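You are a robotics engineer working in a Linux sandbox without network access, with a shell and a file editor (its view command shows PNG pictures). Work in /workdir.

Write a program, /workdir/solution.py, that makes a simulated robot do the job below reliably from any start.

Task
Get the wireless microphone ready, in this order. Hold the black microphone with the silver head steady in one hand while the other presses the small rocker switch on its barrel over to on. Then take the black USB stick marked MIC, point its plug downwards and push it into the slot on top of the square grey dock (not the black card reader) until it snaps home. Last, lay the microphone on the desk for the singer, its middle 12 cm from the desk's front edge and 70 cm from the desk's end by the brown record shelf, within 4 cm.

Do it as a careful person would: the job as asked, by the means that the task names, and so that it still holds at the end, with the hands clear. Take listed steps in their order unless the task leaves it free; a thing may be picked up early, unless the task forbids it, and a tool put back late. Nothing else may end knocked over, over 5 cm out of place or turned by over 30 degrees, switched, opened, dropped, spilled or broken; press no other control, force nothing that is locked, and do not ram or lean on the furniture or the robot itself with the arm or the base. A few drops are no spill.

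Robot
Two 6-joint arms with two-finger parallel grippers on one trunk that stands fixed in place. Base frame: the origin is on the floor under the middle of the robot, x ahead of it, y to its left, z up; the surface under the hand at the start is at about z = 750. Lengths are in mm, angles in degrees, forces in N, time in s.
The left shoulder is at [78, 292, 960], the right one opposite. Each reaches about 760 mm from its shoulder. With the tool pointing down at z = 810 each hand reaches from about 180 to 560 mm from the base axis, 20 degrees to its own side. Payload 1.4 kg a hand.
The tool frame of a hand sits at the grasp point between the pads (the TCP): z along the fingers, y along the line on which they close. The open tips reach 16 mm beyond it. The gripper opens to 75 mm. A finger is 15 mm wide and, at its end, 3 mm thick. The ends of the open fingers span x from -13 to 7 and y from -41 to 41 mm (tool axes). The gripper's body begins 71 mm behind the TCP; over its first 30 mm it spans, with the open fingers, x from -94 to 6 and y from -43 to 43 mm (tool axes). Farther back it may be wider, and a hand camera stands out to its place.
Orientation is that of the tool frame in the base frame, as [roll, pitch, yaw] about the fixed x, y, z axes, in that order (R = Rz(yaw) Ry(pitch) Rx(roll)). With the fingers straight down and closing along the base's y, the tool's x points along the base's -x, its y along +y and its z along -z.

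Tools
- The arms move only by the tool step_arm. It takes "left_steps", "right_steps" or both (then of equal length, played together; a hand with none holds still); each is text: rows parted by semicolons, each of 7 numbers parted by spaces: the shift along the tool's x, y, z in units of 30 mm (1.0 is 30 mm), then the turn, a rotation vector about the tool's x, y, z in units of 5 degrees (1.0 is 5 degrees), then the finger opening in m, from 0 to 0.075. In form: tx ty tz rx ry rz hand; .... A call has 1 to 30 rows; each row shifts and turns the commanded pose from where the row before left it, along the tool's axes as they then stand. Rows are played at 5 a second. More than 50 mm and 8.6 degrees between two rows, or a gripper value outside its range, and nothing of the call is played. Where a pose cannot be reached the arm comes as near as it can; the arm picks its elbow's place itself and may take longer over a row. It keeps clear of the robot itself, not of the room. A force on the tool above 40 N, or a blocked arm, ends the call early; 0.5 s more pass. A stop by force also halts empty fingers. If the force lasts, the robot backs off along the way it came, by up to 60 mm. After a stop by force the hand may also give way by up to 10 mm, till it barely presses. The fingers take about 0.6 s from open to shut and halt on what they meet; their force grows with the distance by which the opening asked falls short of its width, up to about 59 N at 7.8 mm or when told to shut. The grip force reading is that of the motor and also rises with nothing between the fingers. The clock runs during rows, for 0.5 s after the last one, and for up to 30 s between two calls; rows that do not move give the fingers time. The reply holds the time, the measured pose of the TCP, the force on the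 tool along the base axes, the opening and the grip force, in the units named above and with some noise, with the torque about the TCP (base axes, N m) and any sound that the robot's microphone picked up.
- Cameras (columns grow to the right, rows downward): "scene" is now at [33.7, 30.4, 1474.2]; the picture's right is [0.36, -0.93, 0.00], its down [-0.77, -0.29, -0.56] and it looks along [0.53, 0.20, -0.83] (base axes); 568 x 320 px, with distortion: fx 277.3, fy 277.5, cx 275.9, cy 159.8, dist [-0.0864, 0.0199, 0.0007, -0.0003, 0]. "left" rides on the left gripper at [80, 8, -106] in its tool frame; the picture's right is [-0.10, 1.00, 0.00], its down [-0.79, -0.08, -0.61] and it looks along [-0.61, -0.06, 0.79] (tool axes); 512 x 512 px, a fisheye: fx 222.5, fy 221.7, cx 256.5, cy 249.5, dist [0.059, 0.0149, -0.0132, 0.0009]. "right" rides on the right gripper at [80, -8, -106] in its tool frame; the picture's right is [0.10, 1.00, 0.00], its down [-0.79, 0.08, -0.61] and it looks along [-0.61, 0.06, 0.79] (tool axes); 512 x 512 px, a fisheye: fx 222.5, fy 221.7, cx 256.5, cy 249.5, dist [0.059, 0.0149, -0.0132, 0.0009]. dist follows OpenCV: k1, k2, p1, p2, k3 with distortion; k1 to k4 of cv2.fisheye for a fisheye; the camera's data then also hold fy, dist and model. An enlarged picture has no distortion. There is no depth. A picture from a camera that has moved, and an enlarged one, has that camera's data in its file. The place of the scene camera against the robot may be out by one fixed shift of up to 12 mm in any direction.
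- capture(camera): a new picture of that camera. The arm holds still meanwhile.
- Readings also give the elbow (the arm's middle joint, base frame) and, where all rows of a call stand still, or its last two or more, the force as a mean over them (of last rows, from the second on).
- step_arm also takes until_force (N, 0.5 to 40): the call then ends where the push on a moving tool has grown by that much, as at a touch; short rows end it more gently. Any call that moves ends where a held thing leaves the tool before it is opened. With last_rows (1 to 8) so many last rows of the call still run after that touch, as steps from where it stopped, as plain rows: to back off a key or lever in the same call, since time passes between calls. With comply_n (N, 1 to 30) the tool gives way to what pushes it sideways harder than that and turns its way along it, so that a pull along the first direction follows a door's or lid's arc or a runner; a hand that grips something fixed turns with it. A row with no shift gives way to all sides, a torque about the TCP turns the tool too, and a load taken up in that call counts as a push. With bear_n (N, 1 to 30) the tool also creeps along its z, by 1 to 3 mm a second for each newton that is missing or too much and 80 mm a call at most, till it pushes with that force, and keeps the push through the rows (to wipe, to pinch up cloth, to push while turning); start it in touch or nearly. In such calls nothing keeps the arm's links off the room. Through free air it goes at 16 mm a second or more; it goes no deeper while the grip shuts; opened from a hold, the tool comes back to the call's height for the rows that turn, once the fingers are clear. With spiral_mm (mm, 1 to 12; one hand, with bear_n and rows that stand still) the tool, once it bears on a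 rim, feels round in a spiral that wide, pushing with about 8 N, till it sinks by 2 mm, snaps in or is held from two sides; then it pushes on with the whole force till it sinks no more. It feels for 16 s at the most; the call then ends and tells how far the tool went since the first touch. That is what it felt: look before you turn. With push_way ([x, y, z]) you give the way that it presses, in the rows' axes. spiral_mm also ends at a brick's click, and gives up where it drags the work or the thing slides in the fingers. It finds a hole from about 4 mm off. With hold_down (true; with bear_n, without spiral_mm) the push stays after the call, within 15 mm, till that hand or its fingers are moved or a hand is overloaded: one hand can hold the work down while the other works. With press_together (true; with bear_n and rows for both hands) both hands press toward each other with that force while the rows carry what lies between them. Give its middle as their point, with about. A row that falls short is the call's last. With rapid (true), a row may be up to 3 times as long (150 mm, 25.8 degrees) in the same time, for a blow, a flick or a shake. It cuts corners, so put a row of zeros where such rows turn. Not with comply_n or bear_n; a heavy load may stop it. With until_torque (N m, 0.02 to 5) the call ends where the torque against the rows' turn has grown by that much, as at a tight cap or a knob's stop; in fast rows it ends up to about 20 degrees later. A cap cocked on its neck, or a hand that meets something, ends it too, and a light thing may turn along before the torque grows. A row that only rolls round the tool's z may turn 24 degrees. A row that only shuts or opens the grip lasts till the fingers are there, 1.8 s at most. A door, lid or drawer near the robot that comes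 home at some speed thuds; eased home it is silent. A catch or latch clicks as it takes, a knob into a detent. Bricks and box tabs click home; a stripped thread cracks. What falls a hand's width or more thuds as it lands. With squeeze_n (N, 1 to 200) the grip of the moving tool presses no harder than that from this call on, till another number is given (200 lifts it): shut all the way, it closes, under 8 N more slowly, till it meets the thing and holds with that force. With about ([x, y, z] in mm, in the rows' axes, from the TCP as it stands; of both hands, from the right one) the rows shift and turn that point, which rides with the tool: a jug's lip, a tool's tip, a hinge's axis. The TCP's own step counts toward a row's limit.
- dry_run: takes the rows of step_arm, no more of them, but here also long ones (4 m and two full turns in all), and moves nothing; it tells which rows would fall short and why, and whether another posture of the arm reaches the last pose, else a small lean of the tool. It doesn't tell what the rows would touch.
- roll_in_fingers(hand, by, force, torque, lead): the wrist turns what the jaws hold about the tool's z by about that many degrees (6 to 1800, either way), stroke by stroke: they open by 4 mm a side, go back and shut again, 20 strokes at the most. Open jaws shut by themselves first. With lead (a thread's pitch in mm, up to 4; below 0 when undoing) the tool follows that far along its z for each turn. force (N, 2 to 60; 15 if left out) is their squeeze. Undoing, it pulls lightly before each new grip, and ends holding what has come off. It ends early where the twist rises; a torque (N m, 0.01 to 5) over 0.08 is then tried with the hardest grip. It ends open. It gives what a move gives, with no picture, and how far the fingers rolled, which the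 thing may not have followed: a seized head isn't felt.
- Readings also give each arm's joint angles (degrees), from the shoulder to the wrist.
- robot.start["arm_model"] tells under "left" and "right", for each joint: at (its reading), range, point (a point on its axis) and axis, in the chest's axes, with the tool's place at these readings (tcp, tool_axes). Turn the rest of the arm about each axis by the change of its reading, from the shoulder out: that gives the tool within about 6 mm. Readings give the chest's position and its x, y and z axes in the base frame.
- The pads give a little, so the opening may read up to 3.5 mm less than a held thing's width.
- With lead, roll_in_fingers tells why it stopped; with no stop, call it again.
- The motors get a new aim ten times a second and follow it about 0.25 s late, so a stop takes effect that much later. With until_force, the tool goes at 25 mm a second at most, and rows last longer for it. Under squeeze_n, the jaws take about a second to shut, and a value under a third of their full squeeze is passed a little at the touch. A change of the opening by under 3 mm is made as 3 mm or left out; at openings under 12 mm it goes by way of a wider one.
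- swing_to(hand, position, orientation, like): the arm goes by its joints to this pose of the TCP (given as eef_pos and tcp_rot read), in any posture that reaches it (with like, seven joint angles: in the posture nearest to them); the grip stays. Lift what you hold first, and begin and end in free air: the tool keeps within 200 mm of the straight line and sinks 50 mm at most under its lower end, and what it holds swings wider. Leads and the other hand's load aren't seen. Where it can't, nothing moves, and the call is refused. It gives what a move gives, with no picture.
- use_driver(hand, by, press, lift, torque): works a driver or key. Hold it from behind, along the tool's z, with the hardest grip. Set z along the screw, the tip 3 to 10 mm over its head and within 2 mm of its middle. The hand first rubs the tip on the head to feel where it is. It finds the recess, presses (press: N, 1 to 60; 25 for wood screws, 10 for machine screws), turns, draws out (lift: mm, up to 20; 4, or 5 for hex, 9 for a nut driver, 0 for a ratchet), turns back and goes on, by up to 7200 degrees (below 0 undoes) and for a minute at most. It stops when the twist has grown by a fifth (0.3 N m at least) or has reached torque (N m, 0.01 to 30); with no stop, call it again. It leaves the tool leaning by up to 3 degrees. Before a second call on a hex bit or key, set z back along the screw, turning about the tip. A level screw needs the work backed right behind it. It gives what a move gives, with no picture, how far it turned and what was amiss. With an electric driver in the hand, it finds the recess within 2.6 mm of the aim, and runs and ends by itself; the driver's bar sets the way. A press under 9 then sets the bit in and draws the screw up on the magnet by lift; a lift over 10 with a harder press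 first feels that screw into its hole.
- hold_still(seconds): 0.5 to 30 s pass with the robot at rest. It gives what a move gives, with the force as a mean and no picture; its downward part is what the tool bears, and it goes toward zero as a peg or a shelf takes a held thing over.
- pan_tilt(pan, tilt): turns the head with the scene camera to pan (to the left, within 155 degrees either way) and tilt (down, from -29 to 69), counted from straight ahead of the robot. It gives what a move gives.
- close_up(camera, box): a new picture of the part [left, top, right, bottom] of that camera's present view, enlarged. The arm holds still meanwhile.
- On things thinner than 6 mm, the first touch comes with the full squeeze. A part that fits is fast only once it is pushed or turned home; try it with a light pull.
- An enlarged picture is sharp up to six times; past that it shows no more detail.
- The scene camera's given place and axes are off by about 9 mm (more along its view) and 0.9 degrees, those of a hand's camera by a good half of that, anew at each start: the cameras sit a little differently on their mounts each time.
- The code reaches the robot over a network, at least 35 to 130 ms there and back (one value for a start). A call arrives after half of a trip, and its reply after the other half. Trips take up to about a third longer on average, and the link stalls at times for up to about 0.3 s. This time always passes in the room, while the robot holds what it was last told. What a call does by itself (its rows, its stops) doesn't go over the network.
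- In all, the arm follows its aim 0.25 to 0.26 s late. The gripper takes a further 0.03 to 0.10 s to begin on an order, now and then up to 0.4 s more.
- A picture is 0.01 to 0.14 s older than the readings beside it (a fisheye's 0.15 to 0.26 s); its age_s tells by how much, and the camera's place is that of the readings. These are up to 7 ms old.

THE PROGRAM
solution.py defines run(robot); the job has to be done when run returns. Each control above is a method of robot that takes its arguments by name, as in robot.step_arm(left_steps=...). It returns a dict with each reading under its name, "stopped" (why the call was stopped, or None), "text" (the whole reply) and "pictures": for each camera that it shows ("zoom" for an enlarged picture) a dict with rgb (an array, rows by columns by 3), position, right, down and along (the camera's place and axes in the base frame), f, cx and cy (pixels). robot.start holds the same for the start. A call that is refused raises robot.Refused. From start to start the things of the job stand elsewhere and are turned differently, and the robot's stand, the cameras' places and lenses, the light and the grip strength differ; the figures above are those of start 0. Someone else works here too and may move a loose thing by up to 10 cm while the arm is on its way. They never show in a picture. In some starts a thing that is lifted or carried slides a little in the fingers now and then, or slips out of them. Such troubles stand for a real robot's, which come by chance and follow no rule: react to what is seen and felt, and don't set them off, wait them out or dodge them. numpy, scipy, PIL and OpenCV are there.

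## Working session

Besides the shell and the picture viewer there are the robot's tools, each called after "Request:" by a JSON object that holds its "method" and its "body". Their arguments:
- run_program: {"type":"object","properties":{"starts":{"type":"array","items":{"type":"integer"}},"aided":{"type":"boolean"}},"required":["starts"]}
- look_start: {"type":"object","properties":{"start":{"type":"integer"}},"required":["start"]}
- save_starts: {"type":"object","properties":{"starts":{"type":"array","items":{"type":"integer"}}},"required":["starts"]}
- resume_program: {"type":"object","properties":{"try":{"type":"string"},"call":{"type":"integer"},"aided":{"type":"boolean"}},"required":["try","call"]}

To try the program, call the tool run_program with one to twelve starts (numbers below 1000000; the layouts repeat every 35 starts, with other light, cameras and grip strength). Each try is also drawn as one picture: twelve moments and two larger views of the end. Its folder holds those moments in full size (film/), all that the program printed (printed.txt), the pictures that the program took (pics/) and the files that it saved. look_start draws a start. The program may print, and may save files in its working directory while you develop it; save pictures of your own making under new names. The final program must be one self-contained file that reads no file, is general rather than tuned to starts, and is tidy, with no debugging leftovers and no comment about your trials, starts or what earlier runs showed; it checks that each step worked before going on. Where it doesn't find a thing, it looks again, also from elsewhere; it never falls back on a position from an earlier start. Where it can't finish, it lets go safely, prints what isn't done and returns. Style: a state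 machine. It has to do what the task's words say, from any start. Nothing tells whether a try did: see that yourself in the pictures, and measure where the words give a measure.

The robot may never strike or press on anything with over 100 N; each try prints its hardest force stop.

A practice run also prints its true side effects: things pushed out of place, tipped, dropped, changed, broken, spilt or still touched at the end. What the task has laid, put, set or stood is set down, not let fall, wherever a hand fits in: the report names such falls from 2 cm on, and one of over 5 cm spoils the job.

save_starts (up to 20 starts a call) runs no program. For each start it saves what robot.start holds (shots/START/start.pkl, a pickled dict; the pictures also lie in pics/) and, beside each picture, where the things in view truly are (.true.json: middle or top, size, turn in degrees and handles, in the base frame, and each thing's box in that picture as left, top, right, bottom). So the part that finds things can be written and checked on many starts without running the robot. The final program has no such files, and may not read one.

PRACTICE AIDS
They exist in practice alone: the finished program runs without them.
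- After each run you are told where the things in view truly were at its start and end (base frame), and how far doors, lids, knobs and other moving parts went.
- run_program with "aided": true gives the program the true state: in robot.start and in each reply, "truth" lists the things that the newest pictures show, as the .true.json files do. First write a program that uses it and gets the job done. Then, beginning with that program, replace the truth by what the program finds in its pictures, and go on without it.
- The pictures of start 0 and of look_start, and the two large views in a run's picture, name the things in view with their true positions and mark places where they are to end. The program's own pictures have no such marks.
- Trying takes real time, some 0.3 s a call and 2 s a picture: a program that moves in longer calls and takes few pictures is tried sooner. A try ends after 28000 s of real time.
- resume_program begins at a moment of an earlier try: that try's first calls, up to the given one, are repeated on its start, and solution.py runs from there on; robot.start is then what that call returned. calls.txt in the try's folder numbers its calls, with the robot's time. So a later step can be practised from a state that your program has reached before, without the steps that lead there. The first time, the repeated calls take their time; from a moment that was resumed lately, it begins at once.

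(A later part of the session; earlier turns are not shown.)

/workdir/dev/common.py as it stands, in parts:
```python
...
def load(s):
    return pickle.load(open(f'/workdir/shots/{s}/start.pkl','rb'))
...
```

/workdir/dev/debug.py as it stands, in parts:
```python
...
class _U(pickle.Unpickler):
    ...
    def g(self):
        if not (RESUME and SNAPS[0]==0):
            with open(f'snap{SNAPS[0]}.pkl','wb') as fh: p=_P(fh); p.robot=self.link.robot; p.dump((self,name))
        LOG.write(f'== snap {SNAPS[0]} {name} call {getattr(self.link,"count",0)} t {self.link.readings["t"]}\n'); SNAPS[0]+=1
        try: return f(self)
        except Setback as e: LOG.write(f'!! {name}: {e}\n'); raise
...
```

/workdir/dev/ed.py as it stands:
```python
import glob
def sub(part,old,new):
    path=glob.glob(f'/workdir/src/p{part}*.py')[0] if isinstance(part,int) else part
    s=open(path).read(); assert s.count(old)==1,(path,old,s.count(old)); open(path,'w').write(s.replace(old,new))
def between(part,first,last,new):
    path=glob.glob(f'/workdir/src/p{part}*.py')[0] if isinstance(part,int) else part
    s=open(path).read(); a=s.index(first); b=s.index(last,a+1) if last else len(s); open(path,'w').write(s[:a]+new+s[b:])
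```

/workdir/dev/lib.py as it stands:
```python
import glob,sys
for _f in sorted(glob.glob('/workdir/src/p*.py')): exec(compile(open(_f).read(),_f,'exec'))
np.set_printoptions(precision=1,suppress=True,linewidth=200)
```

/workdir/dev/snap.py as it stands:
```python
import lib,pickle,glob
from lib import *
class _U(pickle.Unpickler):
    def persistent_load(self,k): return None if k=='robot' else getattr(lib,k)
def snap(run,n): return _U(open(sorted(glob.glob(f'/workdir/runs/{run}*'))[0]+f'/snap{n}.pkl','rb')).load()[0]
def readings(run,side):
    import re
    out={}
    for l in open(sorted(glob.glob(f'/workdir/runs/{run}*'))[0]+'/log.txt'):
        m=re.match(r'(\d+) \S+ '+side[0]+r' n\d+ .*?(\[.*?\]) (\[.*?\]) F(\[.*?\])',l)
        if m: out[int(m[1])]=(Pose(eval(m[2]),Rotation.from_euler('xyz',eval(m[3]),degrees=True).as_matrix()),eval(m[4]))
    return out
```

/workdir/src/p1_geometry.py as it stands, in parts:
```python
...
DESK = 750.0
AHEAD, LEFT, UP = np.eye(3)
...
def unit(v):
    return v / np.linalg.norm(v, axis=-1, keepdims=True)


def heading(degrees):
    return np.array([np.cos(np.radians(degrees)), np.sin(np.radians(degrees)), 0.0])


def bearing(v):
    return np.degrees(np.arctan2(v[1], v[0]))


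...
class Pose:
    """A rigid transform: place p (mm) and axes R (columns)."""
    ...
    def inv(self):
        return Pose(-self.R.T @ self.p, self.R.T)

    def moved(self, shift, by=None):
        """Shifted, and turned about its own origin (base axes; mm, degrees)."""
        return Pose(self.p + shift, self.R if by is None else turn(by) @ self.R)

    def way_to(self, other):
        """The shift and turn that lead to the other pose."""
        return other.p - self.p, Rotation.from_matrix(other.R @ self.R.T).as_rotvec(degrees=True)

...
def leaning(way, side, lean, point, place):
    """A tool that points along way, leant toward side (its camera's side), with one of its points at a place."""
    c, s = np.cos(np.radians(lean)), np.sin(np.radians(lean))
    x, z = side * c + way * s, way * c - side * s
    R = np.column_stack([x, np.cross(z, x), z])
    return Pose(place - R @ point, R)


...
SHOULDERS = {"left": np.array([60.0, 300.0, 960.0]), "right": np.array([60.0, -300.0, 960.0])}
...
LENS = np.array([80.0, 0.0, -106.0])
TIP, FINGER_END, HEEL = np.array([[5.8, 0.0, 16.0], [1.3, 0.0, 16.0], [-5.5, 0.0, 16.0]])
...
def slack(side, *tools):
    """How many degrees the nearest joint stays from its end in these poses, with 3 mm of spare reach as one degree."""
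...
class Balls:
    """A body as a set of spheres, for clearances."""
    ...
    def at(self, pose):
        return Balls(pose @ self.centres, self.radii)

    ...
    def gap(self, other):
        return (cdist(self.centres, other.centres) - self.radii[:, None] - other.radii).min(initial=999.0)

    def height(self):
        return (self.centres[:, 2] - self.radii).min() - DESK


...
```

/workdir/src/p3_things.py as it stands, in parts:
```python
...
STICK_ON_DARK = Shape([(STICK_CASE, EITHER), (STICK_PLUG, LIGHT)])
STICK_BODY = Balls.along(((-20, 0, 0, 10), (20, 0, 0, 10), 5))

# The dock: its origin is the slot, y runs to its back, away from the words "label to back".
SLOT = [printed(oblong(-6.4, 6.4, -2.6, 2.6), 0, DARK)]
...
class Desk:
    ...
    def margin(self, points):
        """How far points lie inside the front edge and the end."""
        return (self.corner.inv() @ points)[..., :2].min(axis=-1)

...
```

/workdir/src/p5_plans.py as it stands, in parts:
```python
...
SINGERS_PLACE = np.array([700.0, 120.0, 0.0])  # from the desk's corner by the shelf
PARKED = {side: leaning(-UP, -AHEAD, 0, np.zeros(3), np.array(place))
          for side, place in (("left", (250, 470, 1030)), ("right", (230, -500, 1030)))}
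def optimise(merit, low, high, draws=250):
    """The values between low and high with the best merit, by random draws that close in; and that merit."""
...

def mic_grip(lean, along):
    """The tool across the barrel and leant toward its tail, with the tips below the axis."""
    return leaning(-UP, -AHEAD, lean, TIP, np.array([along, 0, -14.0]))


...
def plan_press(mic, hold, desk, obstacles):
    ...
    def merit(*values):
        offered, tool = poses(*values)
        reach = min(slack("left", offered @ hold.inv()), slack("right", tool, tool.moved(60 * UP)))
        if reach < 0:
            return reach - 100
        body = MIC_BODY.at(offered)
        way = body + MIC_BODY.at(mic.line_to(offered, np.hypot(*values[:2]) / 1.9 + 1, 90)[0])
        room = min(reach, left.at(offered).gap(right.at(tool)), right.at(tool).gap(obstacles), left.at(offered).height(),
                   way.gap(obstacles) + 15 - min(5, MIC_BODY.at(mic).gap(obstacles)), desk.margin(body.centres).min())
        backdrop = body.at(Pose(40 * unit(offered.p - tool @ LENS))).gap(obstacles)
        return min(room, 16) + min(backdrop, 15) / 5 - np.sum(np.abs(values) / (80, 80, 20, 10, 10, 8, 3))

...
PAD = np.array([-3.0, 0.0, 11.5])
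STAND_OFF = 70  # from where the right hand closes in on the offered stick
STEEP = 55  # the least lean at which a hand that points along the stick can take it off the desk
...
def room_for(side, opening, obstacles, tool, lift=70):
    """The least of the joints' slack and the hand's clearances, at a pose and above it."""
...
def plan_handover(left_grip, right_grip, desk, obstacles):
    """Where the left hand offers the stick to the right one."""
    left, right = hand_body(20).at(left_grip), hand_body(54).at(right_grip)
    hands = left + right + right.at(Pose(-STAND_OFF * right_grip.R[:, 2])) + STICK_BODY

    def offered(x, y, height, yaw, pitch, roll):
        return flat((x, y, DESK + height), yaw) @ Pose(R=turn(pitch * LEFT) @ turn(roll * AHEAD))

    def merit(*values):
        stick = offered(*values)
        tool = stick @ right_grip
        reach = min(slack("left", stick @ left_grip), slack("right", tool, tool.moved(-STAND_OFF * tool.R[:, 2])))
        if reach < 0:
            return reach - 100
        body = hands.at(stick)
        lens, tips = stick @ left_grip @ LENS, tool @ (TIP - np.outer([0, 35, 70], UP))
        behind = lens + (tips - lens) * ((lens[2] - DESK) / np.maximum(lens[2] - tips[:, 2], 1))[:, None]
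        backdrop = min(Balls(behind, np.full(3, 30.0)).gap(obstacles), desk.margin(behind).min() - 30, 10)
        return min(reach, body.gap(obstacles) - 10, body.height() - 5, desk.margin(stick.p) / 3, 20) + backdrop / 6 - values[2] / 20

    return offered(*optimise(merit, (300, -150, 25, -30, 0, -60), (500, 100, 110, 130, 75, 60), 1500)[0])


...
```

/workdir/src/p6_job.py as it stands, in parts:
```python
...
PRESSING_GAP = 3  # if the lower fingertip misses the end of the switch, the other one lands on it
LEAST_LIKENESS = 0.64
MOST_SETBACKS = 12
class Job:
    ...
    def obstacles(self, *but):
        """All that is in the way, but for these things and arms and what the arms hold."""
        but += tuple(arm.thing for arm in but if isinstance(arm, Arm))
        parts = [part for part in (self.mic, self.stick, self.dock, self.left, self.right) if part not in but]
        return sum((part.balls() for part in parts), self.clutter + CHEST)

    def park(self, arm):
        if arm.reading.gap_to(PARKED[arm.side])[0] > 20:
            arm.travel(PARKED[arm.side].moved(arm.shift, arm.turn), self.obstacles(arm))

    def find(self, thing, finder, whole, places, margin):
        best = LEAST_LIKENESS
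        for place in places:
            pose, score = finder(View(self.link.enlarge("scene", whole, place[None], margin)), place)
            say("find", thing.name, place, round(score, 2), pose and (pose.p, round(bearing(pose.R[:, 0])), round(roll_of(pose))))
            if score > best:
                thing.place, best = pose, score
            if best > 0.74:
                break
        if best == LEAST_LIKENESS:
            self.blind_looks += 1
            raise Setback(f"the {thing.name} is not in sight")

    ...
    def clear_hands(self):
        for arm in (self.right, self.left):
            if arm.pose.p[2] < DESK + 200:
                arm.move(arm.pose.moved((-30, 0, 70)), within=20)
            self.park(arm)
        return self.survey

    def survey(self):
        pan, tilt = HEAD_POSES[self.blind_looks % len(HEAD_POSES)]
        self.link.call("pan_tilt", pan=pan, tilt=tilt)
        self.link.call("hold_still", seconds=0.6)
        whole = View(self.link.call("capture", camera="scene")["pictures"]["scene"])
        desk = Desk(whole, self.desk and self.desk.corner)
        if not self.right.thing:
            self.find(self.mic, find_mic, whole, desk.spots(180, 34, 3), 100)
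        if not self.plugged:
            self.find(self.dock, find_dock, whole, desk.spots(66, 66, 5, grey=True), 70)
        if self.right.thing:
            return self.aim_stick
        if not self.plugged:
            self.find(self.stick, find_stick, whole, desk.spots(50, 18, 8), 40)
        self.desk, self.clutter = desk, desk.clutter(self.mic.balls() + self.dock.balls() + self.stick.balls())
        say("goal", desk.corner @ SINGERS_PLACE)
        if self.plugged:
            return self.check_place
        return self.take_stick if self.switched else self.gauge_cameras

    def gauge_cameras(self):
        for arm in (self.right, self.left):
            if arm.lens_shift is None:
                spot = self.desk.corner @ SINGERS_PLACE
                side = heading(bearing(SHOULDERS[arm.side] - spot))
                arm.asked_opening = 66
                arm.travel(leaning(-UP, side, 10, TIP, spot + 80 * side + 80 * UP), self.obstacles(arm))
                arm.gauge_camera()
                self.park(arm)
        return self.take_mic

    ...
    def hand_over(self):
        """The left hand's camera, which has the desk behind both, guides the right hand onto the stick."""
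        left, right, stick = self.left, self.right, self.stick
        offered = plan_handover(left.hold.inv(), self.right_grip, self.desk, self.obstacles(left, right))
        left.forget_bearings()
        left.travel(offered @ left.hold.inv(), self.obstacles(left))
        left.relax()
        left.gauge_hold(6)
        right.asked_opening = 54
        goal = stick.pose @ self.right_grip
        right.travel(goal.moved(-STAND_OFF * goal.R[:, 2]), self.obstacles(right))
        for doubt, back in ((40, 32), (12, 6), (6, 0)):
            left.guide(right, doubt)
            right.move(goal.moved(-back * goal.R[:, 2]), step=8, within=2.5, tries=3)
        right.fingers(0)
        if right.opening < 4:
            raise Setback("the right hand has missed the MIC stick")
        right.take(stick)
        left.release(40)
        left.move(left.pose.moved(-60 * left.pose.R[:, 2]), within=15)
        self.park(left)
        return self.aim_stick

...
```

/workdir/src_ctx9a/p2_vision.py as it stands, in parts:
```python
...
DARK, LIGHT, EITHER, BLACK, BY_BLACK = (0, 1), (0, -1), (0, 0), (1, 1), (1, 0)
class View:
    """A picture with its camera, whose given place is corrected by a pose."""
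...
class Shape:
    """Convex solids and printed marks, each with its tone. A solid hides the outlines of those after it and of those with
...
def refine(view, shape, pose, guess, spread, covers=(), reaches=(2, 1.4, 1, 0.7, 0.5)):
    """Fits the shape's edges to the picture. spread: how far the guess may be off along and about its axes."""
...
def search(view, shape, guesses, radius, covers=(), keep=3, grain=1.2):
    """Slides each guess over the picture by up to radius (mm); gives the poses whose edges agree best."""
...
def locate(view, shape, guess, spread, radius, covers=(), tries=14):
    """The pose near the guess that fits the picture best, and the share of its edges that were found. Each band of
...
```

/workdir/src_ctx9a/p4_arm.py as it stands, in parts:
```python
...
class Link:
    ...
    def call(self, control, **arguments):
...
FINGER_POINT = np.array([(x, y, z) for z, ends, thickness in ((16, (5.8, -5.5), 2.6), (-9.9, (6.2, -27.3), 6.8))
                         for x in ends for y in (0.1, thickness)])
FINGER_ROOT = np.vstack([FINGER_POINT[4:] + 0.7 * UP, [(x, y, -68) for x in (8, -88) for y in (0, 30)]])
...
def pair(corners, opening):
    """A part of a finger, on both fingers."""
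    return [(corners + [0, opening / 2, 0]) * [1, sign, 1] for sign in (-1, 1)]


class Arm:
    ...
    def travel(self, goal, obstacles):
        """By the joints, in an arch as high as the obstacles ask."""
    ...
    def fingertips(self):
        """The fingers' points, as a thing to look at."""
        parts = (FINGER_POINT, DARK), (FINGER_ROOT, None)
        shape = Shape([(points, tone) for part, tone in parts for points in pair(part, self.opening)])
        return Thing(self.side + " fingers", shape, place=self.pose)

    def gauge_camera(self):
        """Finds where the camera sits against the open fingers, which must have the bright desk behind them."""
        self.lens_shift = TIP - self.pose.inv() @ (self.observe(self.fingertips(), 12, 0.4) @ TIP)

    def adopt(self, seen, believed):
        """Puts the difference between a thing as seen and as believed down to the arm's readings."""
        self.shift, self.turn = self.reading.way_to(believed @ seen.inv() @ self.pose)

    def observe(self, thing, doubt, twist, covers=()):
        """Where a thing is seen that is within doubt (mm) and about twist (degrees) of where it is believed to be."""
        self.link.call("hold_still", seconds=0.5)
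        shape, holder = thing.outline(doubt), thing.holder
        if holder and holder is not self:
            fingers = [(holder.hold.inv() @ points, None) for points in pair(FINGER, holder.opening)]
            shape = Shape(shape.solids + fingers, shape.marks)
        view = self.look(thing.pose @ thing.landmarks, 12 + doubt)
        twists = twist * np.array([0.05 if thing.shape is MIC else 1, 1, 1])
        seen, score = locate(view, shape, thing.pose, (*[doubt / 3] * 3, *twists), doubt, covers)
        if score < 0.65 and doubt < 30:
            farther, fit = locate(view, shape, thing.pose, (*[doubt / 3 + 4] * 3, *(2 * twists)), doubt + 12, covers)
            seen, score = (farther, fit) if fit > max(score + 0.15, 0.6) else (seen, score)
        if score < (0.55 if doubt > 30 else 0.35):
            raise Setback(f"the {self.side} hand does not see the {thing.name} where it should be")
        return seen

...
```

View /workdir/dev/v.png

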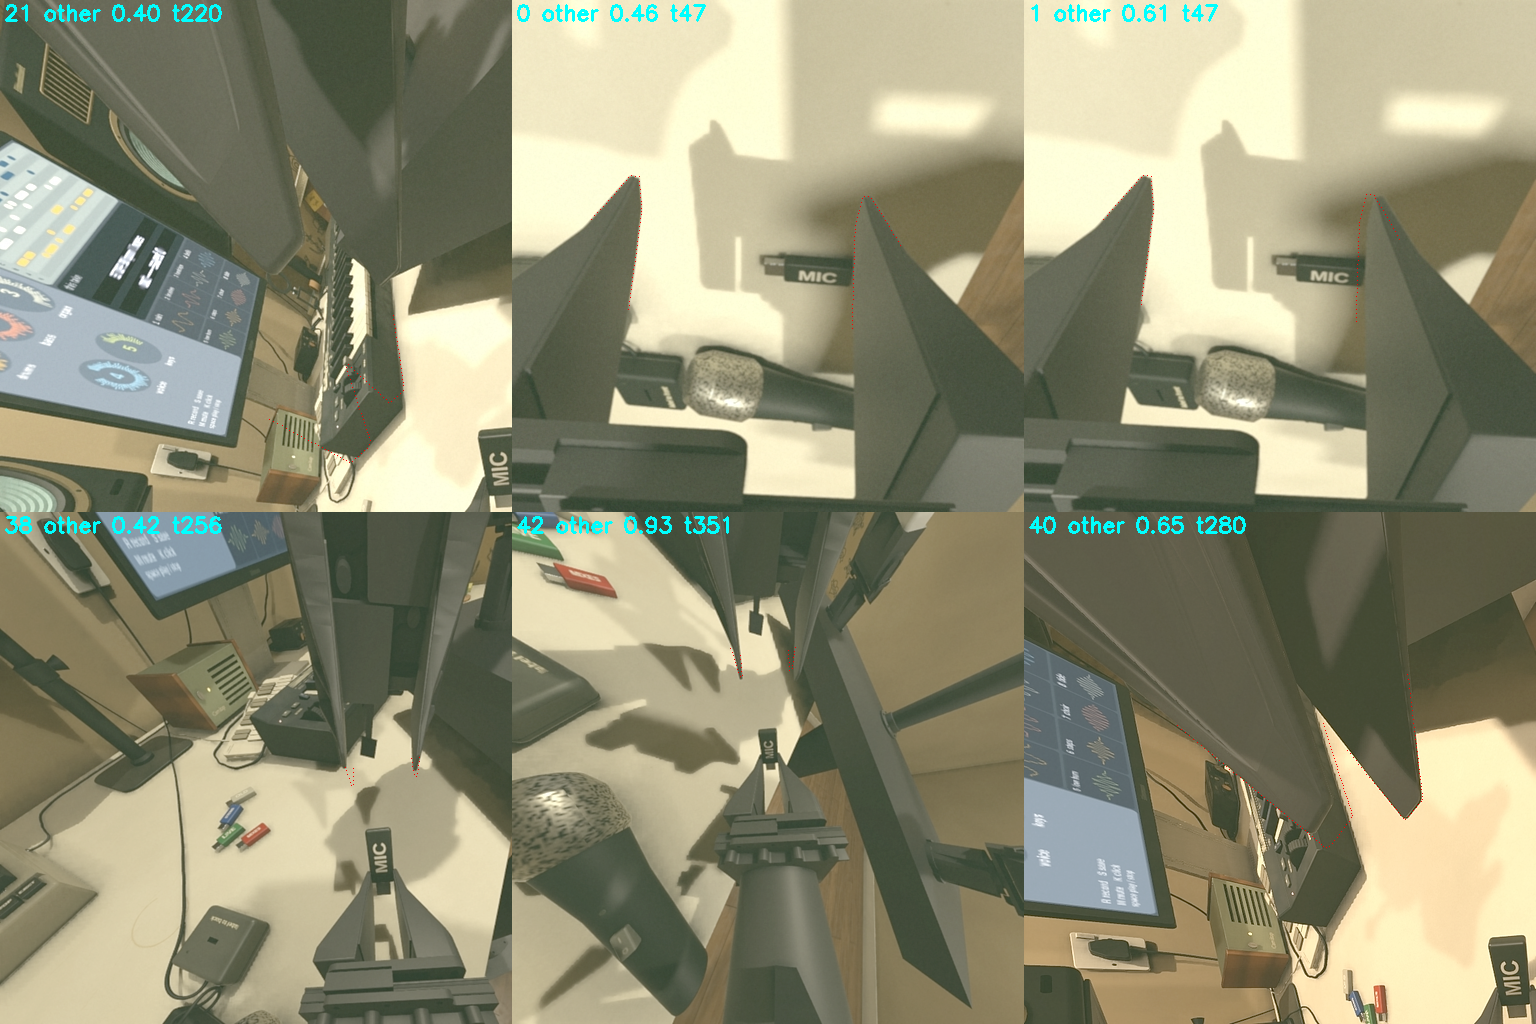

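```bash
cd /workdir/dev && cat > t51.py <<'E'
from lib import *
import pickle,glob,os
def fshape(o): return Shape([(points, tone) for part, tone in ((FINGER_POINT, DARK), (FINGER_ROOT, None)) for points in pair(part, o)])
for R in sorted(glob.glob('/workdir/runs/060*')):
    F=pickle.load(open(R+'/fits.pkl','rb'))
    for i,f in enumerate(F[:3]):
        if f['name']!='other' or f['radius']!=12: continue
        v=View(f['pic']); g=Pose(*f['guess']); side='right' if i==0 else 'left'; o=f['readings'][side+'_opening']; out=''
        for do,tw in ((0,0.4),(0,1.2),(1,0.4),(-1,0.4)):
            p,s=locate(v,fshape(o+do),g,(4,4,4,tw,tw,tw),12); out+=f' | {s:.2f} {g.inv()@(p@TIP)-TIP}'+(f' {g.way_to(p)[1]@g.R}' if tw>1 else '')
        print(R[-7:],i,o,out)
E
python3 t51.py
```

```text
start11 0 66.1  | 0.56 [ 7.3  2.9 -2.9] | 0.79 [ 8.5  3.5 -6.8] [-0.8 -0.1  0.1] | 0.71 [ 7.3  3.4 -3.4] | 0.43 [4.5 1.5 1.8]
start11 2 66.1  | 0.99 [ 5.4 -2.6 -5.9] | 1.00 [ 5.5 -2.6 -5.9] [ 0.2  0.1 -0.1] | 0.99 [ 4.4 -2.7 -4. ] | 1.00 [ 6.5 -2.4 -7.8]
start12 0 65.9  | 0.79 [ 6.9 -2.2 -9.1] | 0.46 [ 2.8 -4.  -1.3] [ 0.  -0.1 -0.3] | 0.79 [ 5.9 -2.1 -7.3] | 0.44 [ 2.1 -4.6 -0.1]
start12 1 65.9  | 0.99 [1.2 2.2 1.1] | 1.00 [1.2 2.1 1.2] [ 0.6 -0.1 -0.3] | 0.99 [0.1 2.1 3.1] | 1.00 [ 2.3  2.2 -0.8]
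_start3 0 66.0  | 1.00 [-0.3 -3.1  0.4] | 1.00 [-0.3 -3.   0.4] [ 0.5 -0.2  0. ] | 0.99 [-1.4 -3.   2.3] | 1.00 [ 0.8 -3.1 -1.5]
_start3 1 66.0  | 1.00 [ 1.8 -3.6 -2.7] | 1.00 [ 1.8 -3.6 -2.6] [ 0.5 -0.   0.1] | 1.00 [ 0.7 -3.8 -0.9] | 1.00 [ 2.8 -3.4 -4.5]
_start4 0 66.0  | 0.99 [ 2.6 -3.3 -2.7] | 0.99 [ 2.5 -3.4 -2.6] [ 0.4 -0.3 -0.1] | 0.99 [ 1.5 -3.3 -0.8] | 1.00 [ 3.6 -3.4 -4.5]
_start4 1 66.0  | 0.97 [ 0.8  2.5 -5.8] | 0.98 [ 0.8  2.6 -5.9] [-0.3  0.   0.1] | 0.98 [-0.3  2.4 -3.9] | 0.98 [ 1.8  2.6 -7.7]
_start6 0 66.0  | 0.46 [ 2.3 -7.9 -1.1] | 0.46 [ 2.2 -7.9 -0.9] [ 0.1 -0.2  0.1] | 0.46 [ 1.3 -7.8  0.7] | 0.47 [ 3.2 -7.9 -2.7]
_start6 2 66.0  | 0.81 [-2.   0.3  1.5] | 0.80 [-2.   0.3  1.5] [-0.2 -0.2  0. ] | 0.80 [-3.1  0.1  3.5] | 0.81 [-0.9  0.4 -0.4]
_start7 0 66.0  | 1.00 [-2.4  4.  -0.2] | 1.00 [-2.4  4.  -0.2] [-0.1  0.  -0. ] | 0.99 [-3.5  4.1  1.6] | 1.00 [-1.3  3.8 -2.1]
_start7 1 66.0  | 0.80 [ 1.2 -5.7  0.3] | 0.82 [ 1.1 -5.6  0.3] [ 0.2 -0.   0.3] | 0.79 [ 0.1 -5.9  2.2] | 0.81 [ 2.2 -5.5 -1.6]
_start8 0 66.0  | 0.86 [-2.2 -5.3 -7.2] | 0.85 [-2.3 -5.3 -7.2] [-0.  -0.2  0.3] | 0.85 [-3.4 -5.3 -5.3] | 0.86 [-1.1 -5.4 -9. ]
_start8 1 66.0  | 0.88 [ 7.2 -2.6  3.8] | 0.87 [ 7.2 -2.6  3.9] [0.3 0.1 0. ] | 0.88 [ 6.2 -2.7  5.7] | 0.89 [ 8.2 -2.4  1.9]
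_start9 0 66.1  | 0.99 [ 1.6 -1.3 -0.4] | 0.99 [ 1.6 -1.3 -0.4] [-0.1 -0.2  0.2] | 0.99 [ 0.6 -1.2  1.6] | 0.99 [ 2.7 -1.4 -2.3]
_start9 1 66.1  | 0.97 [-5.1 -0.   1.3] | 0.98 [-5.2 -0.1  1.3] [ 0.3 -0.3 -0.3] | 0.96 [-6.3 -0.2  3.2] | 0.98 [-4.   0.1 -0.7]
```

```bash
cd /workdir/dev && cat > t52.py <<'E'
from lib import *
import pickle
def fshape(o): return Shape([(points, tone) for part, tone in ((FINGER_POINT, DARK), (FINGER_ROOT, None)) for points in pair(part, o)])
for run in ('060_start6','060_start11','060_start12'):
  f=pickle.load(open(f'/workdir/runs/{run}/fits.pkl','rb'))[0]
  v=View(f['pic']); g=Pose(*f['guess']); S=fshape(66)
  for d in range(-24,10,3):
    q=g.moved(d*unit(g.p-v.eye)); st,=search(v,S,[q],14,keep=1,grain=0.7); p,s=refine(v,S,st,g,(4,4,4,.4,.4,.4))
    print(run,d,round(s,2),g.inv()@(st@TIP)-TIP,g.inv()@(p@TIP)-TIP)
E
python3 t52.py
```

```text
060_start6 -24 0.46 [ 13.   -2.7 -20.1] [ 2.3 -7.9 -1. ]
060_start6 -21 0.46 [ 11.7  -3.3 -17.3] [ 2.3 -7.9 -1. ]
060_start6 -18 0.46 [ 11.   -3.9 -14. ] [ 2.3 -7.9 -1. ]
060_start6 -15 0.46 [  9.2  -4.4 -11.7] [ 2.3 -7.9 -1. ]
060_start6 -12 0.46 [ 7.9 -5.  -8.9] [ 2.3 -7.9 -1. ]
060_start6 -9 0.46 [ 5.4 -6.2 -6.9] [ 2.3 -7.9 -1.1]
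060_start6 -6 0.46 [ 4.2 -6.  -4.1] [ 2.3 -7.9 -1. ]
060_start6 -3 0.46 [ 2.8 -8.7 -1.4] [ 2.3 -7.9 -1. ]
060_start6 0 0.46 [ 1.6 -8.6  1.4] [ 2.3 -7.9 -1.1]
060_start6 3 0.46 [ 0.3 -8.4  4.2] [ 2.3 -7.9 -1. ]
060_start6 6 0.46 [ 0.3 -8.4  7.8] [ 2.3 -7.9 -1. ]
060_start6 9 0.46 [-0.4 -9.1 11. ] [ 2.3 -7.9 -1. ]
060_start11 -24 0.42 [ 15.1   4.8 -19.3] [4.2 1.8 2.5]
060_start11 -21 0.42 [ 13.2   4.3 -16.9] [4.2 1.8 2.5]
060_start11 -18 0.46 [ 10.1   3.2 -15.3] [4.6 1.9 1.8]
060_start11 -15 0.52 [  9.9   2.5 -11.6] [ 7.1  2.7 -2.6]
060_start11 -12 0.45 [ 8.7  2.6 -8.8] [4.9 2.  1.2]
060_start11 -9 0.44 [ 8.1  3.4 -5.6] [5.  2.1 0.9]
060_start11 -6 0.42 [ 6.8  2.8 -2.8] [4.2 1.8 2.5]
060_start11 -3 0.42 [6.  2.2 0.4] [4.2 1.8 2.5]
060_start11 0 0.42 [6.  2.2 4. ] [4.2 1.8 2.4]
060_start11 3 0.42 [1.7 0.5 4.9] [4.2 1.8 2.4]
060_start11 6 0.42 [0.4 0.7 7.7] [4.2 1.8 2.4]
060_start11 9 0.42 [-0.9  0.1 10.5] [4.2 1.8 2.5]
060_start12 -24 0.45 [  9.4  -1.  -23.1] [ 2.1 -4.1 -0.1]
060_start12 -21 0.45 [  8.6  -1.6 -19.8] [ 2.1 -4.1 -0.1]
060_start12 -18 0.79 [  8.4  -1.6 -16.1] [ 6.8 -2.2 -8.9]
060_start12 -15 0.79 [  7.7  -2.2 -12.9] [ 6.8 -2.2 -9. ]
060_start12 -12 0.79 [  6.5  -2.1 -10. ] [ 6.8 -2.2 -8.9]
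060_start12 -9 0.46 [ 5.8 -2.  -6.8] [ 2.7 -3.9 -1.2]
060_start12 -6 0.45 [ 5.1 -2.6 -3.6] [ 2.  -4.1 -0. ]
060_start12 -3 0.45 [ 4.3 -3.2 -0.4] [ 2.1 -4.1 -0.1]
060_start12 0 0.45 [ 1.3 -4.3  1.2] [ 2.1 -4.1 -0.1]
060_start12 3 0.44 [-0.6 -5.6  3.6] [ 2.  -4.1  0.1]
060_start12 6 0.44 [-1.8 -5.4  6.4] [ 2.  -4.1  0.1]
060_start12 9 0.44 [-3.7 -5.9  8.8] [ 2.  -4.1  0. ]
```

```bash
cd /workdir/dev && cat > /tmp/ed1.py <<'E'
from ed import *
sub(5,'def mic_grip(','''def backdrop(lens, points, desk, obstacles):
    """How far the lines of sight past these points keep from all that is not bare, lit desk."""
    sight = unit(points - lens)
    behind = points + sight * ((DESK - points[:, 2]) / np.minimum(sight[:, 2], -0.3))[:, None]
    lines = np.linspace(points, behind, 5)[1:].reshape(-1, 3)
    return min(Balls(lines, np.zeros(len(lines))).gap(obstacles), desk.margin(behind).min(), behind[:, 0].min() - SHADE,
               -100 * sight[:, 2].max() - 30)


def plan_gauging(side, swing, desk, obstacles):
    """Where a hand's camera has the bare desk behind the open fingers."""
    fingers = np.array([(0, y, z) for y in (-40, 40) for z in (16, -10)])

    def tool(x, y):
        place = np.array([x, y, DESK + 70])
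        return leaning(-UP, heading(bearing(SHOULDERS[side] - place) + swing), 10, TIP, place)

    def merit(x, y):
        pose = tool(x, y)
        return min(3 * room_for(side, 66, obstacles, pose), backdrop(pose @ LENS, pose @ fingers, desk, obstacles))

    return tool(*optimise(merit, (280, -300), (560, 300))[0])


def mic_grip(''')
sub(5,'PARKED = {','SHADE = 280  # how far ahead the robot\'s own shadow lies on the desk\nPARKED = {')
sub(5,'STAND_OFF = 70 ','STAND_OFF = 45 ')
between(5,'        lens, tips = stick @ left_grip @ LENS','    return offered(*optimise(merit, (300','''        room = min(reach, body.gap(obstacles) - 10, body.height() - 5, desk.margin(stick.p) / 3)
        sight = backdrop(stick @ left_grip @ LENS, tool @ tips, desk, obstacles)
        return min(room, 10) + min(room, 20) / 3 + min(sight, 25) / 3 - values[2] / 20

''')
sub(5,'    def offered(x, y, height','    tips = np.array([(0, y, z) for y in (-30, 30) for z in (16, -STAND_OFF)])\n\n    def offered(x, y, height')
sub(5,'''STICK_BODY

    tips =''','''STICK_BODY
    tips =''')
sub(5,'        backdrop = body.at(Pose(40','        behind = body.at(Pose(40')
sub(5,'min(backdrop, 15) / 5','min(behind, 15) / 5')
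E
PYTHONPATH=. python3 /tmp/ed1.py && cat > t50.py <<'E'
from snap import *
import re
def snaps(run,state):
    R=sorted(glob.glob(f'/workdir/runs/{run}*'))[0]
    return [int(l.split()[2]) for l in open(R+'/log.txt') if l.startswith('== snap') and l.split()[3]==state]
import lib
_opt=lib.optimise
def opt(*a,**k):
    r=_opt(*a,**k); print('   opt',r[0],round(r[1],1),end=''); return r
lib.optimise=opt
if __name__=='__main__':
  for run in ('060_start6','060_start7','060_start8','052_start5','052_start13','055_start17','060_start12','060_start3','052_start10'):
    j=snap(run,snaps(run,'hand_over')[0]); l=j.left; ob=j.obstacles(l, j.right)
    print(run,end=''); off=plan_handover(l.hold.inv(), j.right_grip, j.desk, ob); t=off@j.right_grip; lens=off@l.hold.inv()@LENS
    print(' slack',round(slack('left',off@l.hold.inv())),round(slack('right',t,t.moved(-45*t.R[:,2]))),'sight',[round(backdrop(lens,t@np.array([(0,-30,z),(0,30,z)]),j.desk,ob)) for z in (16,-10,-30,-45)])
  for run in ('060_start6','060_start7','060_start8','055_start2'):
    j=snap(run,2); print(run,end='')
    for a in (j.right,j.left): plan_gauging(a.side,0,j.desk,j.obstacles(a))
    print()
E
time python3 t50.py
```

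```text
060_start6   opt [411.9  96.1  45.6  41.1  25.2  -3.2] 22.7 slack 25 24 sight [56, 67, 65, 60]
060_start7   opt [369.8   7.1  48.3  18.6  32.1 -21.4] 22.3 slack 28 20 sight [64, 59, 47, 35]
060_start8   opt [444.   37.3  35.   14.6  19.  -20.4] 20.5 slack 15 14 sight [41, 54, 48, 40]
052_start5   opt [365.4 -16.7  59.9  13.9  33.8 -23.5] 21.7 slack 22 19 sight [63, 55, 43, 32]
052_start13   opt [485.2  23.2  86.8  67.2  54.3 -15.6] 20.7 slack 23 41 sight [26, 54, 46, 26]
055_start17   opt [483.3   5.5  74.9  64.   43.  -12.8] 21.3 slack 24 23 sight [38, 63, 60, 57]
060_start12   opt [ 466.1 -100.   107.9   43.4   51.8  -30.3] 19.5 slack 20 26 sight [49, 42, 35, 31]
060_start3   opt [393.   25.   64.9  58.4  52.4 -22.1] 21.8 slack 24 30 sight [54, 45, 38, 31]
052_start10   opt [439.8  52.6  80.   72.2  48.4  -2.3] 21.0 slack 33 43 sight [34, 57, 50, 43]
060_start6   opt [ 287.9 -225.4] 31.5   opt [508.8 240.4] 31.5
060_start7   opt [ 287.9 -225.4] 31.5   opt [313.7  53.5] 31.5
060_start8   opt [ 287.9 -225.4] 31.5   opt [376.6  23.2] 31.5
055_start2   opt [ 287.9 -225.4] 31.5   opt [343.6 -25. ] 31.5
real	0m10.933s
user	0m10.163s
sys	0m0.912s
```

```bash
cd /workdir/dev && cat > /tmp/ed1.py <<'E'
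from ed import *
sub(5,'-100 * sight[:, 2].max() - 30)','300 * (-sight[:, 2].max() - 0.45))')
sub(5,'- place) + swing), 10, TIP, place)','- place) + swing), 0, TIP, place)')
between(4,'    def gauge_camera(self):','    def adopt(','''    def camera_error(self):
        """How well the open fingers are seen, and how far the camera then sits from its given place."""
        seen, score = self.behold(self.fingertips(), 12, 0.4)
        return score, TIP - self.pose.inv() @ (seen @ TIP)

''')
between(4,'    def observe(self','        self.link.call("hold_still"','''    def behold(self, thing, doubt, twist, covers=()):
        """Where a thing is seen that is within doubt (mm) and about twist (degrees) of where it is believed to be; and
        how well it fits."""
''')
sub(4,'''        if score < (0.55 if doubt > 30 else 0.35):''','''        return seen, score

    def observe(self, thing, doubt, twist, covers=()):
        seen, score = self.behold(thing, doubt, twist, covers)
        if score < (0.55 if doubt > 30 else 0.35):''')
between(6,'                spot = self.desk.corner @ SINGERS_PLACE','                self.park(arm)\n        return self.take_mic','''                errors, arm.asked_opening = [], 66
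                for swing in (0, 35, -35):
                    arm.travel(plan_gauging(arm.side, swing, self.desk, self.obstacles(arm)), self.obstacles(arm))
                    errors.append(arm.camera_error())
                    if errors[-1][0] > 0.85:
                        break
                _, arm.lens_shift = max(errors, key=lambda error: error[0])
''')
sub(6,'((40, 32), (12, 6), (6, 0))','((31, 25), (10, 6), (6, 0))')
sub(6,'LEAST_LIKENESS = 0.64','LEAST_LIKENESS, SURE_LIKENESS = 0.7, 0.82')
sub(6,'if best > 0.74:','if best > SURE_LIKENESS:')
E
PYTHONPATH=. python3 /tmp/ed1.py; python3 t50.py | tail -4; cd ..; sed -n '/aim_stick/,$p' runs/060_start3/log.txt | grep -v "^[0-9]" | cut -c1-150 | head -120
```

```text
060_start6   opt [ 335.9 -205.3] 80.7   opt [332.   75.7] 49.3
060_start7   opt [ 325.1 -251.6] 84.5   opt [336.8  21.5] 45.5
060_start8   opt [ 324.7 -257.6] 84.5   opt [348.5  13. ] 36.9
055_start2   opt [ 317.2 -286.6] 84.5   opt [350.7  13.8] 36.3
== snap 12 aim_stick call 139 t 267.8
   fit 29 stick 0.99 [ 0.7  4.  -0.1] [ 1.3 -0.4 -0.3]
   T receiver [531, -123, 861] yaw -51.0 tilt 1
   fit 30 dock 0.97 [-11.1 -12.2  -5.8] [1.2 0.1 2. ]
   T receiver [521, -138, 827] yaw -49.0 tilt 1
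   fit 31 dock 0.78 [-1.   0.1  1.1] [ 1.2 -1.5  0.1]
   fit 32 stick 0.98 [ 0.3 -0.3  0.1] [-0.  0. -0.]
== snap 13 enter_slot call 149 t 281.4
# corners [-1.  1.  0.] [1. 1. 0.] [ 1. -1.  0.] [-1. -1.  0.]
   T receiver [520, -135, 809] yaw -48.0 tilt 18
   fit 33 stick 0.85 [-0.5  0.2 -0.5] [-0. -0.  0.]
   fit 34 dock 0.78 [-1.1  0.2 -0.4] [-0.1  0.6  0.4]
# seen [ 3.9 -4.2  6.4]
# plug [ 3.9 -3.5  1.4] [-14.1 -13.9   0.1] [3.9 9.2 1.1]
   fit 35 dock 0.77 [ 0.1 -0.4 -0.1] [ 0.   0.3 -0. ]
# seen [ 3.5 -3.3  1.4]
# plug [ 1.2 -2.3  1.2] [-15.  -14.5  -0.4] [3.6 9.6 1.1]
   fit 36 dock 0.78 [-0.8  2.6 -0.1] [0.1 0.2 0.2]
# seen [ 3.7 -3.3  1.4]
# plug [-0.2  0.   0.6] [-14.7 -14.7  -0.4] [4.2 7.1 1.2]
   fit 37 dock 0.78 [-0.1  0.3  0.1] [0.2 0.1 0. ]
# seen [0.1 0.  0.7]
   T receiver [522, -128, 804] yaw -48.0 tilt 20
# plug [-0.5  0.6  0.7] [-14.9 -14.8  -0.5] [4.3 7.  1.1]
   fit 38 dock 0.79 [-0.3  0.2 -0.1] [0.1 0.1 0. ]
# seen [-0.2  0.8  0.7]
# plug [-2.7  1.2 -2.2] [-15.2 -14.7  -0.6] [4.5 6.9 1.1]
   fit 39 dock 0.77 [-1.4  2.4  0.2] [ 0.   0.  -0.3]
# seen [ 0.1  0.8 -2.5]
== snap 14 straighten call 170 t 306.9
# plug [ 0.6  0.9 -4.5] [-9.9 -9.9 -0.3] [5.9 4.4 0.9]
   T dock [517, -133, 764] yaw -50.0 tilt 0
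   T receiver [518, -130, 797] yaw -49.0 tilt 6
# plug [-1.1 -0.1 -8.4] [-5.2 -4.8  0. ] [5.9 4.4 0.9]
# plug [ -1.5   0.3 -10.7] [-0.2  0.1  0.3] [5.9 4.4 0.9]
# plug [ -3.1   0.5 -11.3] [-0.1  0.   0.1] [5.9 4.4 0.9]
   fit 40 dock 0.79 [-2.1  1.4 -0.4] [-0.2 -1.6 -0.1]
# upright [ -0.9   1.  -10.9]
== snap 15 push_home call 176 t 315.7
# plug [ -0.4   1.4 -10.5] [ 0.3 -0.2 -0.4] [9.1 2.9 1.5]
# plug [ -1.9   0.7 -11.2] [-0.4  0.1  0. ] [9.1 2.9 1.5]
# plug [ -1.4   0.7 -10.4] [-0.1 -0.2  0.1] [9.1 2.9 1.5]
# plug [ -1.2   0.3 -10.6] [-0.  -0.1  0. ] [9.1 2.9 1.5]
# plug [ -1.2   0.6 -10.3] [-0.  -0.1  0. ] [9.1 2.9 1.5]
== snap 16 withdraw_plug call 181 t 329.3
   T receiver [515, -133, 816] yaw -49.0 tilt 2
   fit 41 dock 0.80 [-2.  0.  1.] [-0.3 -0.2 -0.5]
== snap 17 enter_slot call 184 t 333.0
# corners [1. 1. 0.] [-1.  1.  0.] [ 1. -1.  0.] [-1. -1.  0.]
   fit 42 stick 0.79 [ 0.1 -0.1 -0.4] [-0.1  0.2  0. ]
   fit 43 dock 0.80 [-0.2 -0.9 -0.9] [1.2 0.5 0.1]
# seen [-4.8 -2.5  9. ]
   T receiver [518, -134, 805] yaw -51.0 tilt 18
# plug [-4.2 -2.9  0.9] [-14.2  13.8  -0.1] [11.   4.5  1.5]
   fit 44 dock 0.77 [ 0.1  0.8 -0.6] [ 0.4 -0.3  0. ]
# seen [-3.6 -3.5  1.4]
# plug [-0.3 -1.9  0.9] [-14.9  14.2   0. ] [11.2  4.1  2.1]
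   fit 45 dock 0.75 [ 0.5 -0.7  0.7] [-0.1  0.5  0.2]
# seen [-1.4 -1.7  0.3]
== snap 18 straighten call 195 t 346.2
# plug [-2.4 -1.   0.4] [-9.6 10.1 -0.3] [10.2  4.7  1.5]
# plug [-1.9 -0.7 -0. ] [-4.9  4.9 -0.2] [10.2  4.7  1.5]
# plug [-1.8 -0.6 -0.4] [ 0.2  0.1 -0.4] [10.2  4.7  1.5]
# plug [-2.6 -2.9 -0.6] [-0.4  0.   0. ] [10.2  4.7  1.5]
   fit 46 dock 0.79 [-0.5  0.6 -0.3] [-1.1 -0.6 -0.3]
# upright [-1.9 -2.8 -0.2]
== snap 19 withdraw_plug call 201 t 354.7
   T receiver [511, -135, 816] yaw -49.0 tilt 2
   fit 47 dock 0.79 [ 0.1 -0.6  1.2] [-0.2 -0.3 -0.3]
== snap 20 enter_slot call 204 t 358.8
# corners [1. 1. 0.] [-1.  1.  0.] [ 1. -1.  0.] [-1. -1.  0.]
   T receiver [513, -128, 812] yaw -49.0 tilt 18
   fit 48 stick 0.84 [0.2 0.2 0.2] [-0.2  0.1  0. ]
   fit 49 dock 0.80 [-0.5 -1.1 -0.2] [-0.1  1.4  0.7]
# seen [ 1.4 -1.5  8.1]
   fit 50 dock 0.81 [ 0.6 -1.6 -0.1] [ 0.1  0.3 -0.1]
# seen [ 0.8 -2.6  6. ]
# plug [ 3.2 -2.9  0.9] [-14.1 -13.9   0.2] [9.9 6.2 0.8]
   fit 51 dock 0.79 [-0.2  0.3 -0.3] [ 0.1 -0.   0. ]
# seen [ 3.7 -2.8  1.2]
# plug [ 0.1 -0.2  1. ] [-14.5 -14.3  -0.4] [10.1  5.9  1.1]
   fit 52 dock 0.78 [-0.8  2.2  0.2] [0.  0.  0.2]
# seen [ 2.3 -0.9  0.7]
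# plug [ 1.6 -0.2  0.8] [-15.  -14.8  -0.5] [11.   3.8  0.9]
   fit 53 dock 0.78 [-0.2  1.  -0.1] [0.1 0.1 0. ]
# seen [ 2.4 -0.7  0.9]
# plug [1.4 0.1 0.4] [-15.  -15.1  -0.7] [11.1  2.9  1. ]
   fit 54 dock 0.76 [-0.1  0.7 -0.1] [ 0.   0.  -0.1]
# seen [ 1.9 -0.2  0.5]
   T receiver [515, -123, 804] yaw -48.0 tilt 20
# plug [-0.3  1.   0.5] [-15.3 -15.3  -0.5] [11.1  2.2  1. ]
   fit 55 dock 0.79 [0.  0.6 0.2] [ 0.1  0.2 -0.2]
# seen [0.1 0.7 0.3]
== snap 21 withdraw_plug call 227 t 387.4
   T receiver [514, -119, 813] yaw -48.0 tilt 20
   fit 56 dock 0.71 [ 0.5 -0.9  1.6] [-0.4  0.4 -0.4]
== snap 22 enter_slot call 230 t 391.3
# corners [-1.  1.  0.] [ 1. -1.  0.] [-1. -1.  0.]
   T receiver [512, -138, 813] yaw -48.0 tilt 20
   fit 57 stick 0.81 [ 0.1 -0.2  0. ] [-0.1  0.1  0. ]
   fit 58 dock 0.77 [ 2.4 -0.6 -1.1] [ 0.4 -2.5 -0.7]
# seen [-4.7  0.9  9.4]
   fit 59 dock 0.75 [ 0.2 -0.5 -0.1] [-0.  -0.3 -0.2]
# seen [-4.3  2.8  6.9]
   T receiver [510, -138, 803] yaw -48.0 tilt 22
# plug [-6.   1.9 -1. ] [13.6 14.4 -0.3] [10.4  3.3  1.1]
   fit 60 dock 0.64 [-0.6  0.7 -1.1] [-0.2  0.2 -0. ]
   fit 61 dock 0.67 [-1.6 -1.9  0.5] [-0.7  1.1  0.3]
# seen [-5.   1.9  0.1]
== snap 23 straighten call 241 t 405.3
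# plug [-4.7  1.2 -0.1] [9.6 9.3 0. ] [10.9  2.4  2.1]
# plug [-4.7  0.7 -0.5] [ 4.8  4.9 -0. ] [10.9  2.4  2.1]
   T receiver [511, -130, 805] yaw -51.0 tilt 3
# plug [-5.   0.5 -0.2] [-0.3  0.2 -0.2] [10.9  2.4  2.1]
# plug [-4.9  0.4  0.1] [-0.1 -0.  -0.2] [10.9  2.4  2.1]
   fit 62 dock 0.80 [-1.6  0.1  0.3] [-0.1  0.6  0.3]
# upright [-3.8  1.6 -0.2]
== snap 24 withdraw_plug call 247 t 414.6
   T receiver [510, -130, 813] yaw -51.0 tilt 2
   fit 63 dock 0.80 [0.5 0.  1.1] [ 0.  -0.3 -0.1]
```

```bash
cd /workdir; sed -n '/snap 14 straighten/,/snap 17/p' runs/060_start3/log.txt | grep "^[0-9]" | cut -c1-200; echo; grep -h "heard" runs/060_start{3,7,4,8,9,12,11}/log.txt | cut -c1-170;  echo; sed -n '/snap 16 straighten/,/snap 19/p;/snap 31 /,/snap 32/p' runs/060_start7/log.txt | grep "^[0-9#]" | cut -c1-200
```

```text
171 309.9 r n5  [517.4, -128.0, 823.4] [-168.6, 18.0, -131.2] F[5.8, 1.6, -0.1] o18.2/52.2 
172 311.5 r n5  [515.3, -133.6, 819.8] [-173.8, 23.0, -132.7] F[2.1, 1.0, -1.4] o18.2/52.3 
173 313.2 r n5  [514.9, -139.3, 816.9] [-179.1, 28.1, -134.7] F[7.9, 2.5, -1.0] o18.2/51.8 
174 314.6 r n4  [513.9, -137.9, 816.3] [-179.0, 28.2, -134.9] F[3.5, 1.2, 0.2] o18.2/52.1 
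177 319.6 r n11  [512.7, -137.8, 816.5] [-177.4, 29.6, -134.7] F[0.8, 0.1, 0.5] o18.2/52.0 
178 322.4 r n11  [511.8, -136.9, 815.9] [-177.7, 28.9, -134.4] F[-2.1, -0.7, 2.9] o18.2/52.1 
179 325.2 r n11  [511.8, -137.3, 816.6] [-177.4, 29.2, -134.2] F[6.1, 1.4, 1.2] o18.2/52.1 
180 328.1 r n11  [511.6, -137.8, 816.4] [-177.5, 29.3, -134.3] F[-0.1, 0.0, 1.2] o18.2/52.3 
181 329.3 r n3  [511.8, -137.7, 816.7] [-177.5, 29.3, -134.3] F[0.4, -0.1, -0.3] o18.2/52.1 
182 331.9 r n10  [511.5, -136.8, 837.7] [-177.6, 29.2, -134.3] F[1.1, -0.7, -2.9] o18.2/51.9 

55 106.5 l n2  [408.9, 58.0, 809.2] [156.3, 55.0, 83.5] F[0.9, -1.1, -3.0] o31.7/51.5 ['heard: click']
100 149.7 l n2  [386.2, 49.5, 793.1] [154.9, 52.0, 97.9] F[0.9, 0.9, -3.9] o31.6/57.1 ['heard: click']
325 499.8 r n11  [531.5, -121.8, 806.6] [-179.5, 29.6, -154.9] F[0.2, -0.5, 1.5] o8.2/56.9 ['heard: snap']
56 100.8 l n2  [435.5, 52.1, 799.5] [141.2, 50.6, 85.7] F[1.9, -2.1, -4.0] o31.6/49.1 ['heard: click']
151 265.4 r n11  [629.9, -60.5, 813.2] [178.3, 46.1, -164.6] F[-1.0, 0.0, 2.4] o18.0/50.2 ['heard: snap']
72 121.4 l n2  [457.8, 69.8, 797.1] [153.3, 52.3, 68.0] F[-0.1, 0.7, -4.7] o31.6/54.8 ['heard: click']
195 340.8 r n11  [604.1, -118.2, 815.4] [-176.8, 48.3, -179.2] F[-1.3, 0.0, 2.4] o8.0/55.8 ['heard: snap']
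128 227.5 l n2  [448.1, 22.7, 800.9] [172.7, 54.0, 77.2] F[-2.3, 0.4, -1.8] o31.5/54.3 ['heard: click']
278 487.4 r n11  [542.7, -112.8, 808.1] [179.5, 31.1, 160.3] F[-2.6, -1.4, 3.0] o8.0/53.8 ['heard: snap']
105 159.0 l n2  [377.6, 107.1, 801.1] [161.7, 56.8, 88.8] F[0.7, -1.6, -4.0] o31.6/58.8 ['heard: click']
256 433.9 r n11  [538.6, -55.8, 806.5] [173.7, 37.8, -137.0] F[-2.1, -0.8, 3.5] o18.1/59.1 ['heard: snap']
78 143.3 l n2  [395.7, 108.6, 814.5] [150.1, 54.8, 76.0] F[-1.1, -0.5, -2.6] o31.7/50.3 ['heard: click']

213 340.7 r n5  [542.0, -110.9, 818.1] [-168.8, 19.4, -150.1] F[10.1, 4.8, 0.1] o8.2/57.6 
# plug [-0.4  1.1 -4.4] [10.2 -9.7  0.1] [12.9  7.7  4.2]
214 342.3 r n5  [538.9, -115.4, 812.9] [-174.3, 24.3, -152.4] F[5.8, 1.5, -0.5] o8.2/57.3 
# plug [ 0.6 -0.4 -9.5] [ 4.7 -5.1  0.1] [12.9  7.7  4.2]
215 343.9 r n5  [537.2, -119.9, 808.0] [-179.2, 29.6, -154.7] F[4.5, 2.5, -0.3] o8.2/56.8 
# plug [ -0.2  -0.6 -13.5] [0.2 0.  0.2] [12.9  7.7  4.2]
216 345.3 r n4  [537.0, -119.9, 807.5] [-179.5, 29.6, -155.0] F[2.2, 1.9, 1.5] o8.2/57.0 
# plug [  0.   -0.9 -14. ] [-0.1  0.   0. ] [12.9  7.7  4.2]
# upright [ -0.7  -0.  -10.3]
219 350.5 r n11  [536.4, -118.4, 807.4] [-179.2, 30.1, -154.7] F[-1.9, -1.7, 0.0] o8.2/56.9 
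# plug [ -1.1  -1.4 -10.4] [0.  0.2 0.1] [14.1  7.1  7.8]
220 353.3 r n11  [536.4, -120.3, 807.7] [-179.3, 29.8, -155.0] F[-4.9, -1.3, 0.7] o8.2/57.2 
# plug [ -0.1   0.3 -10.2] [-0.1 -0.1 -0.1] [14.1  7.1  7.8]
221 356.1 r n11  [536.0, -118.7, 808.1] [-179.0, 29.9, -154.2] F[6.7, 2.6, 1.2] o8.2/56.3 
# plug [-0.5 -1.3 -9.8] [0.2 0.  0.5] [14.1  7.1  7.8]
222 358.9 r n11  [536.4, -119.9, 807.6] [-179.3, 29.9, -155.0] F[-1.8, -0.4, 0.4] o8.2/57.5 
# plug [ -0.4  -0.1 -10.2] [-0.1 -0.  -0.2] [14.1  7.1  7.8]
223 360.1 r n3  [536.9, -120.1, 808.1] [-179.1, 29.9, -154.5] F[-1.7, -0.9, -0.1] o8.2/57.2 
# plug [-0.8  0.3 -9.7] [0.1 0.  0.2] [14.1  7.1  7.8]
224 362.7 r n10  [534.9, -121.1, 825.6] [-179.1, 29.8, -154.5] F[0.3, 0.2, -2.5] o8.2/57.7 
225 364.1 r n4  [537.2, -120.6, 829.1] [-179.1, 29.9, -154.6] F[-0.4, 0.5, -2.4] o8.2/57.1 
322 491.4 r n11  [532.8, -120.4, 807.8] [-179.2, 30.0, -154.5] F[6.3, 1.5, 0.5] o8.2/57.3 
# plug [-0.9  0.2 -9.8] [0.2 0.1 0.3] [18.4  7.3  8.2]
323 494.2 r n11  [532.8, -120.8, 807.8] [-179.3, 29.8, -154.8] F[-0.7, 0.4, -0.7] o8.2/56.7 
# plug [-0.6  0.5 -9.8] [ 0.1 -0.1  0. ] [18.4  7.3  8.2]
324 497.0 r n11  [532.0, -119.9, 808.0] [-179.3, 29.8, -154.8] F[5.1, 1.5, 0.2] o8.2/56.8 
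# plug [-0.2 -0.6 -9.6] [ 0.1 -0.1  0. ] [18.4  7.3  8.2]
325 499.8 r n11  [531.5, -121.8, 806.6] [-179.5, 29.6, -154.9] F[0.2, -0.5, 1.5] o8.2/56.9 ['heard: snap']
# plug [  1.2   0.8 -11. ] [-0.1 -0.4  0. ] [18.4  7.3  8.2]
326 501.1 r n3  [531.6, -122.0, 806.8] [-179.4, 29.8, -154.9] F[-1.5, -0.4, -0.3] o8.2/56.8 
# plug [  1.    1.1 -10.7] [-0.  -0.2 -0. ] [18.4  7.3  8.2]
```

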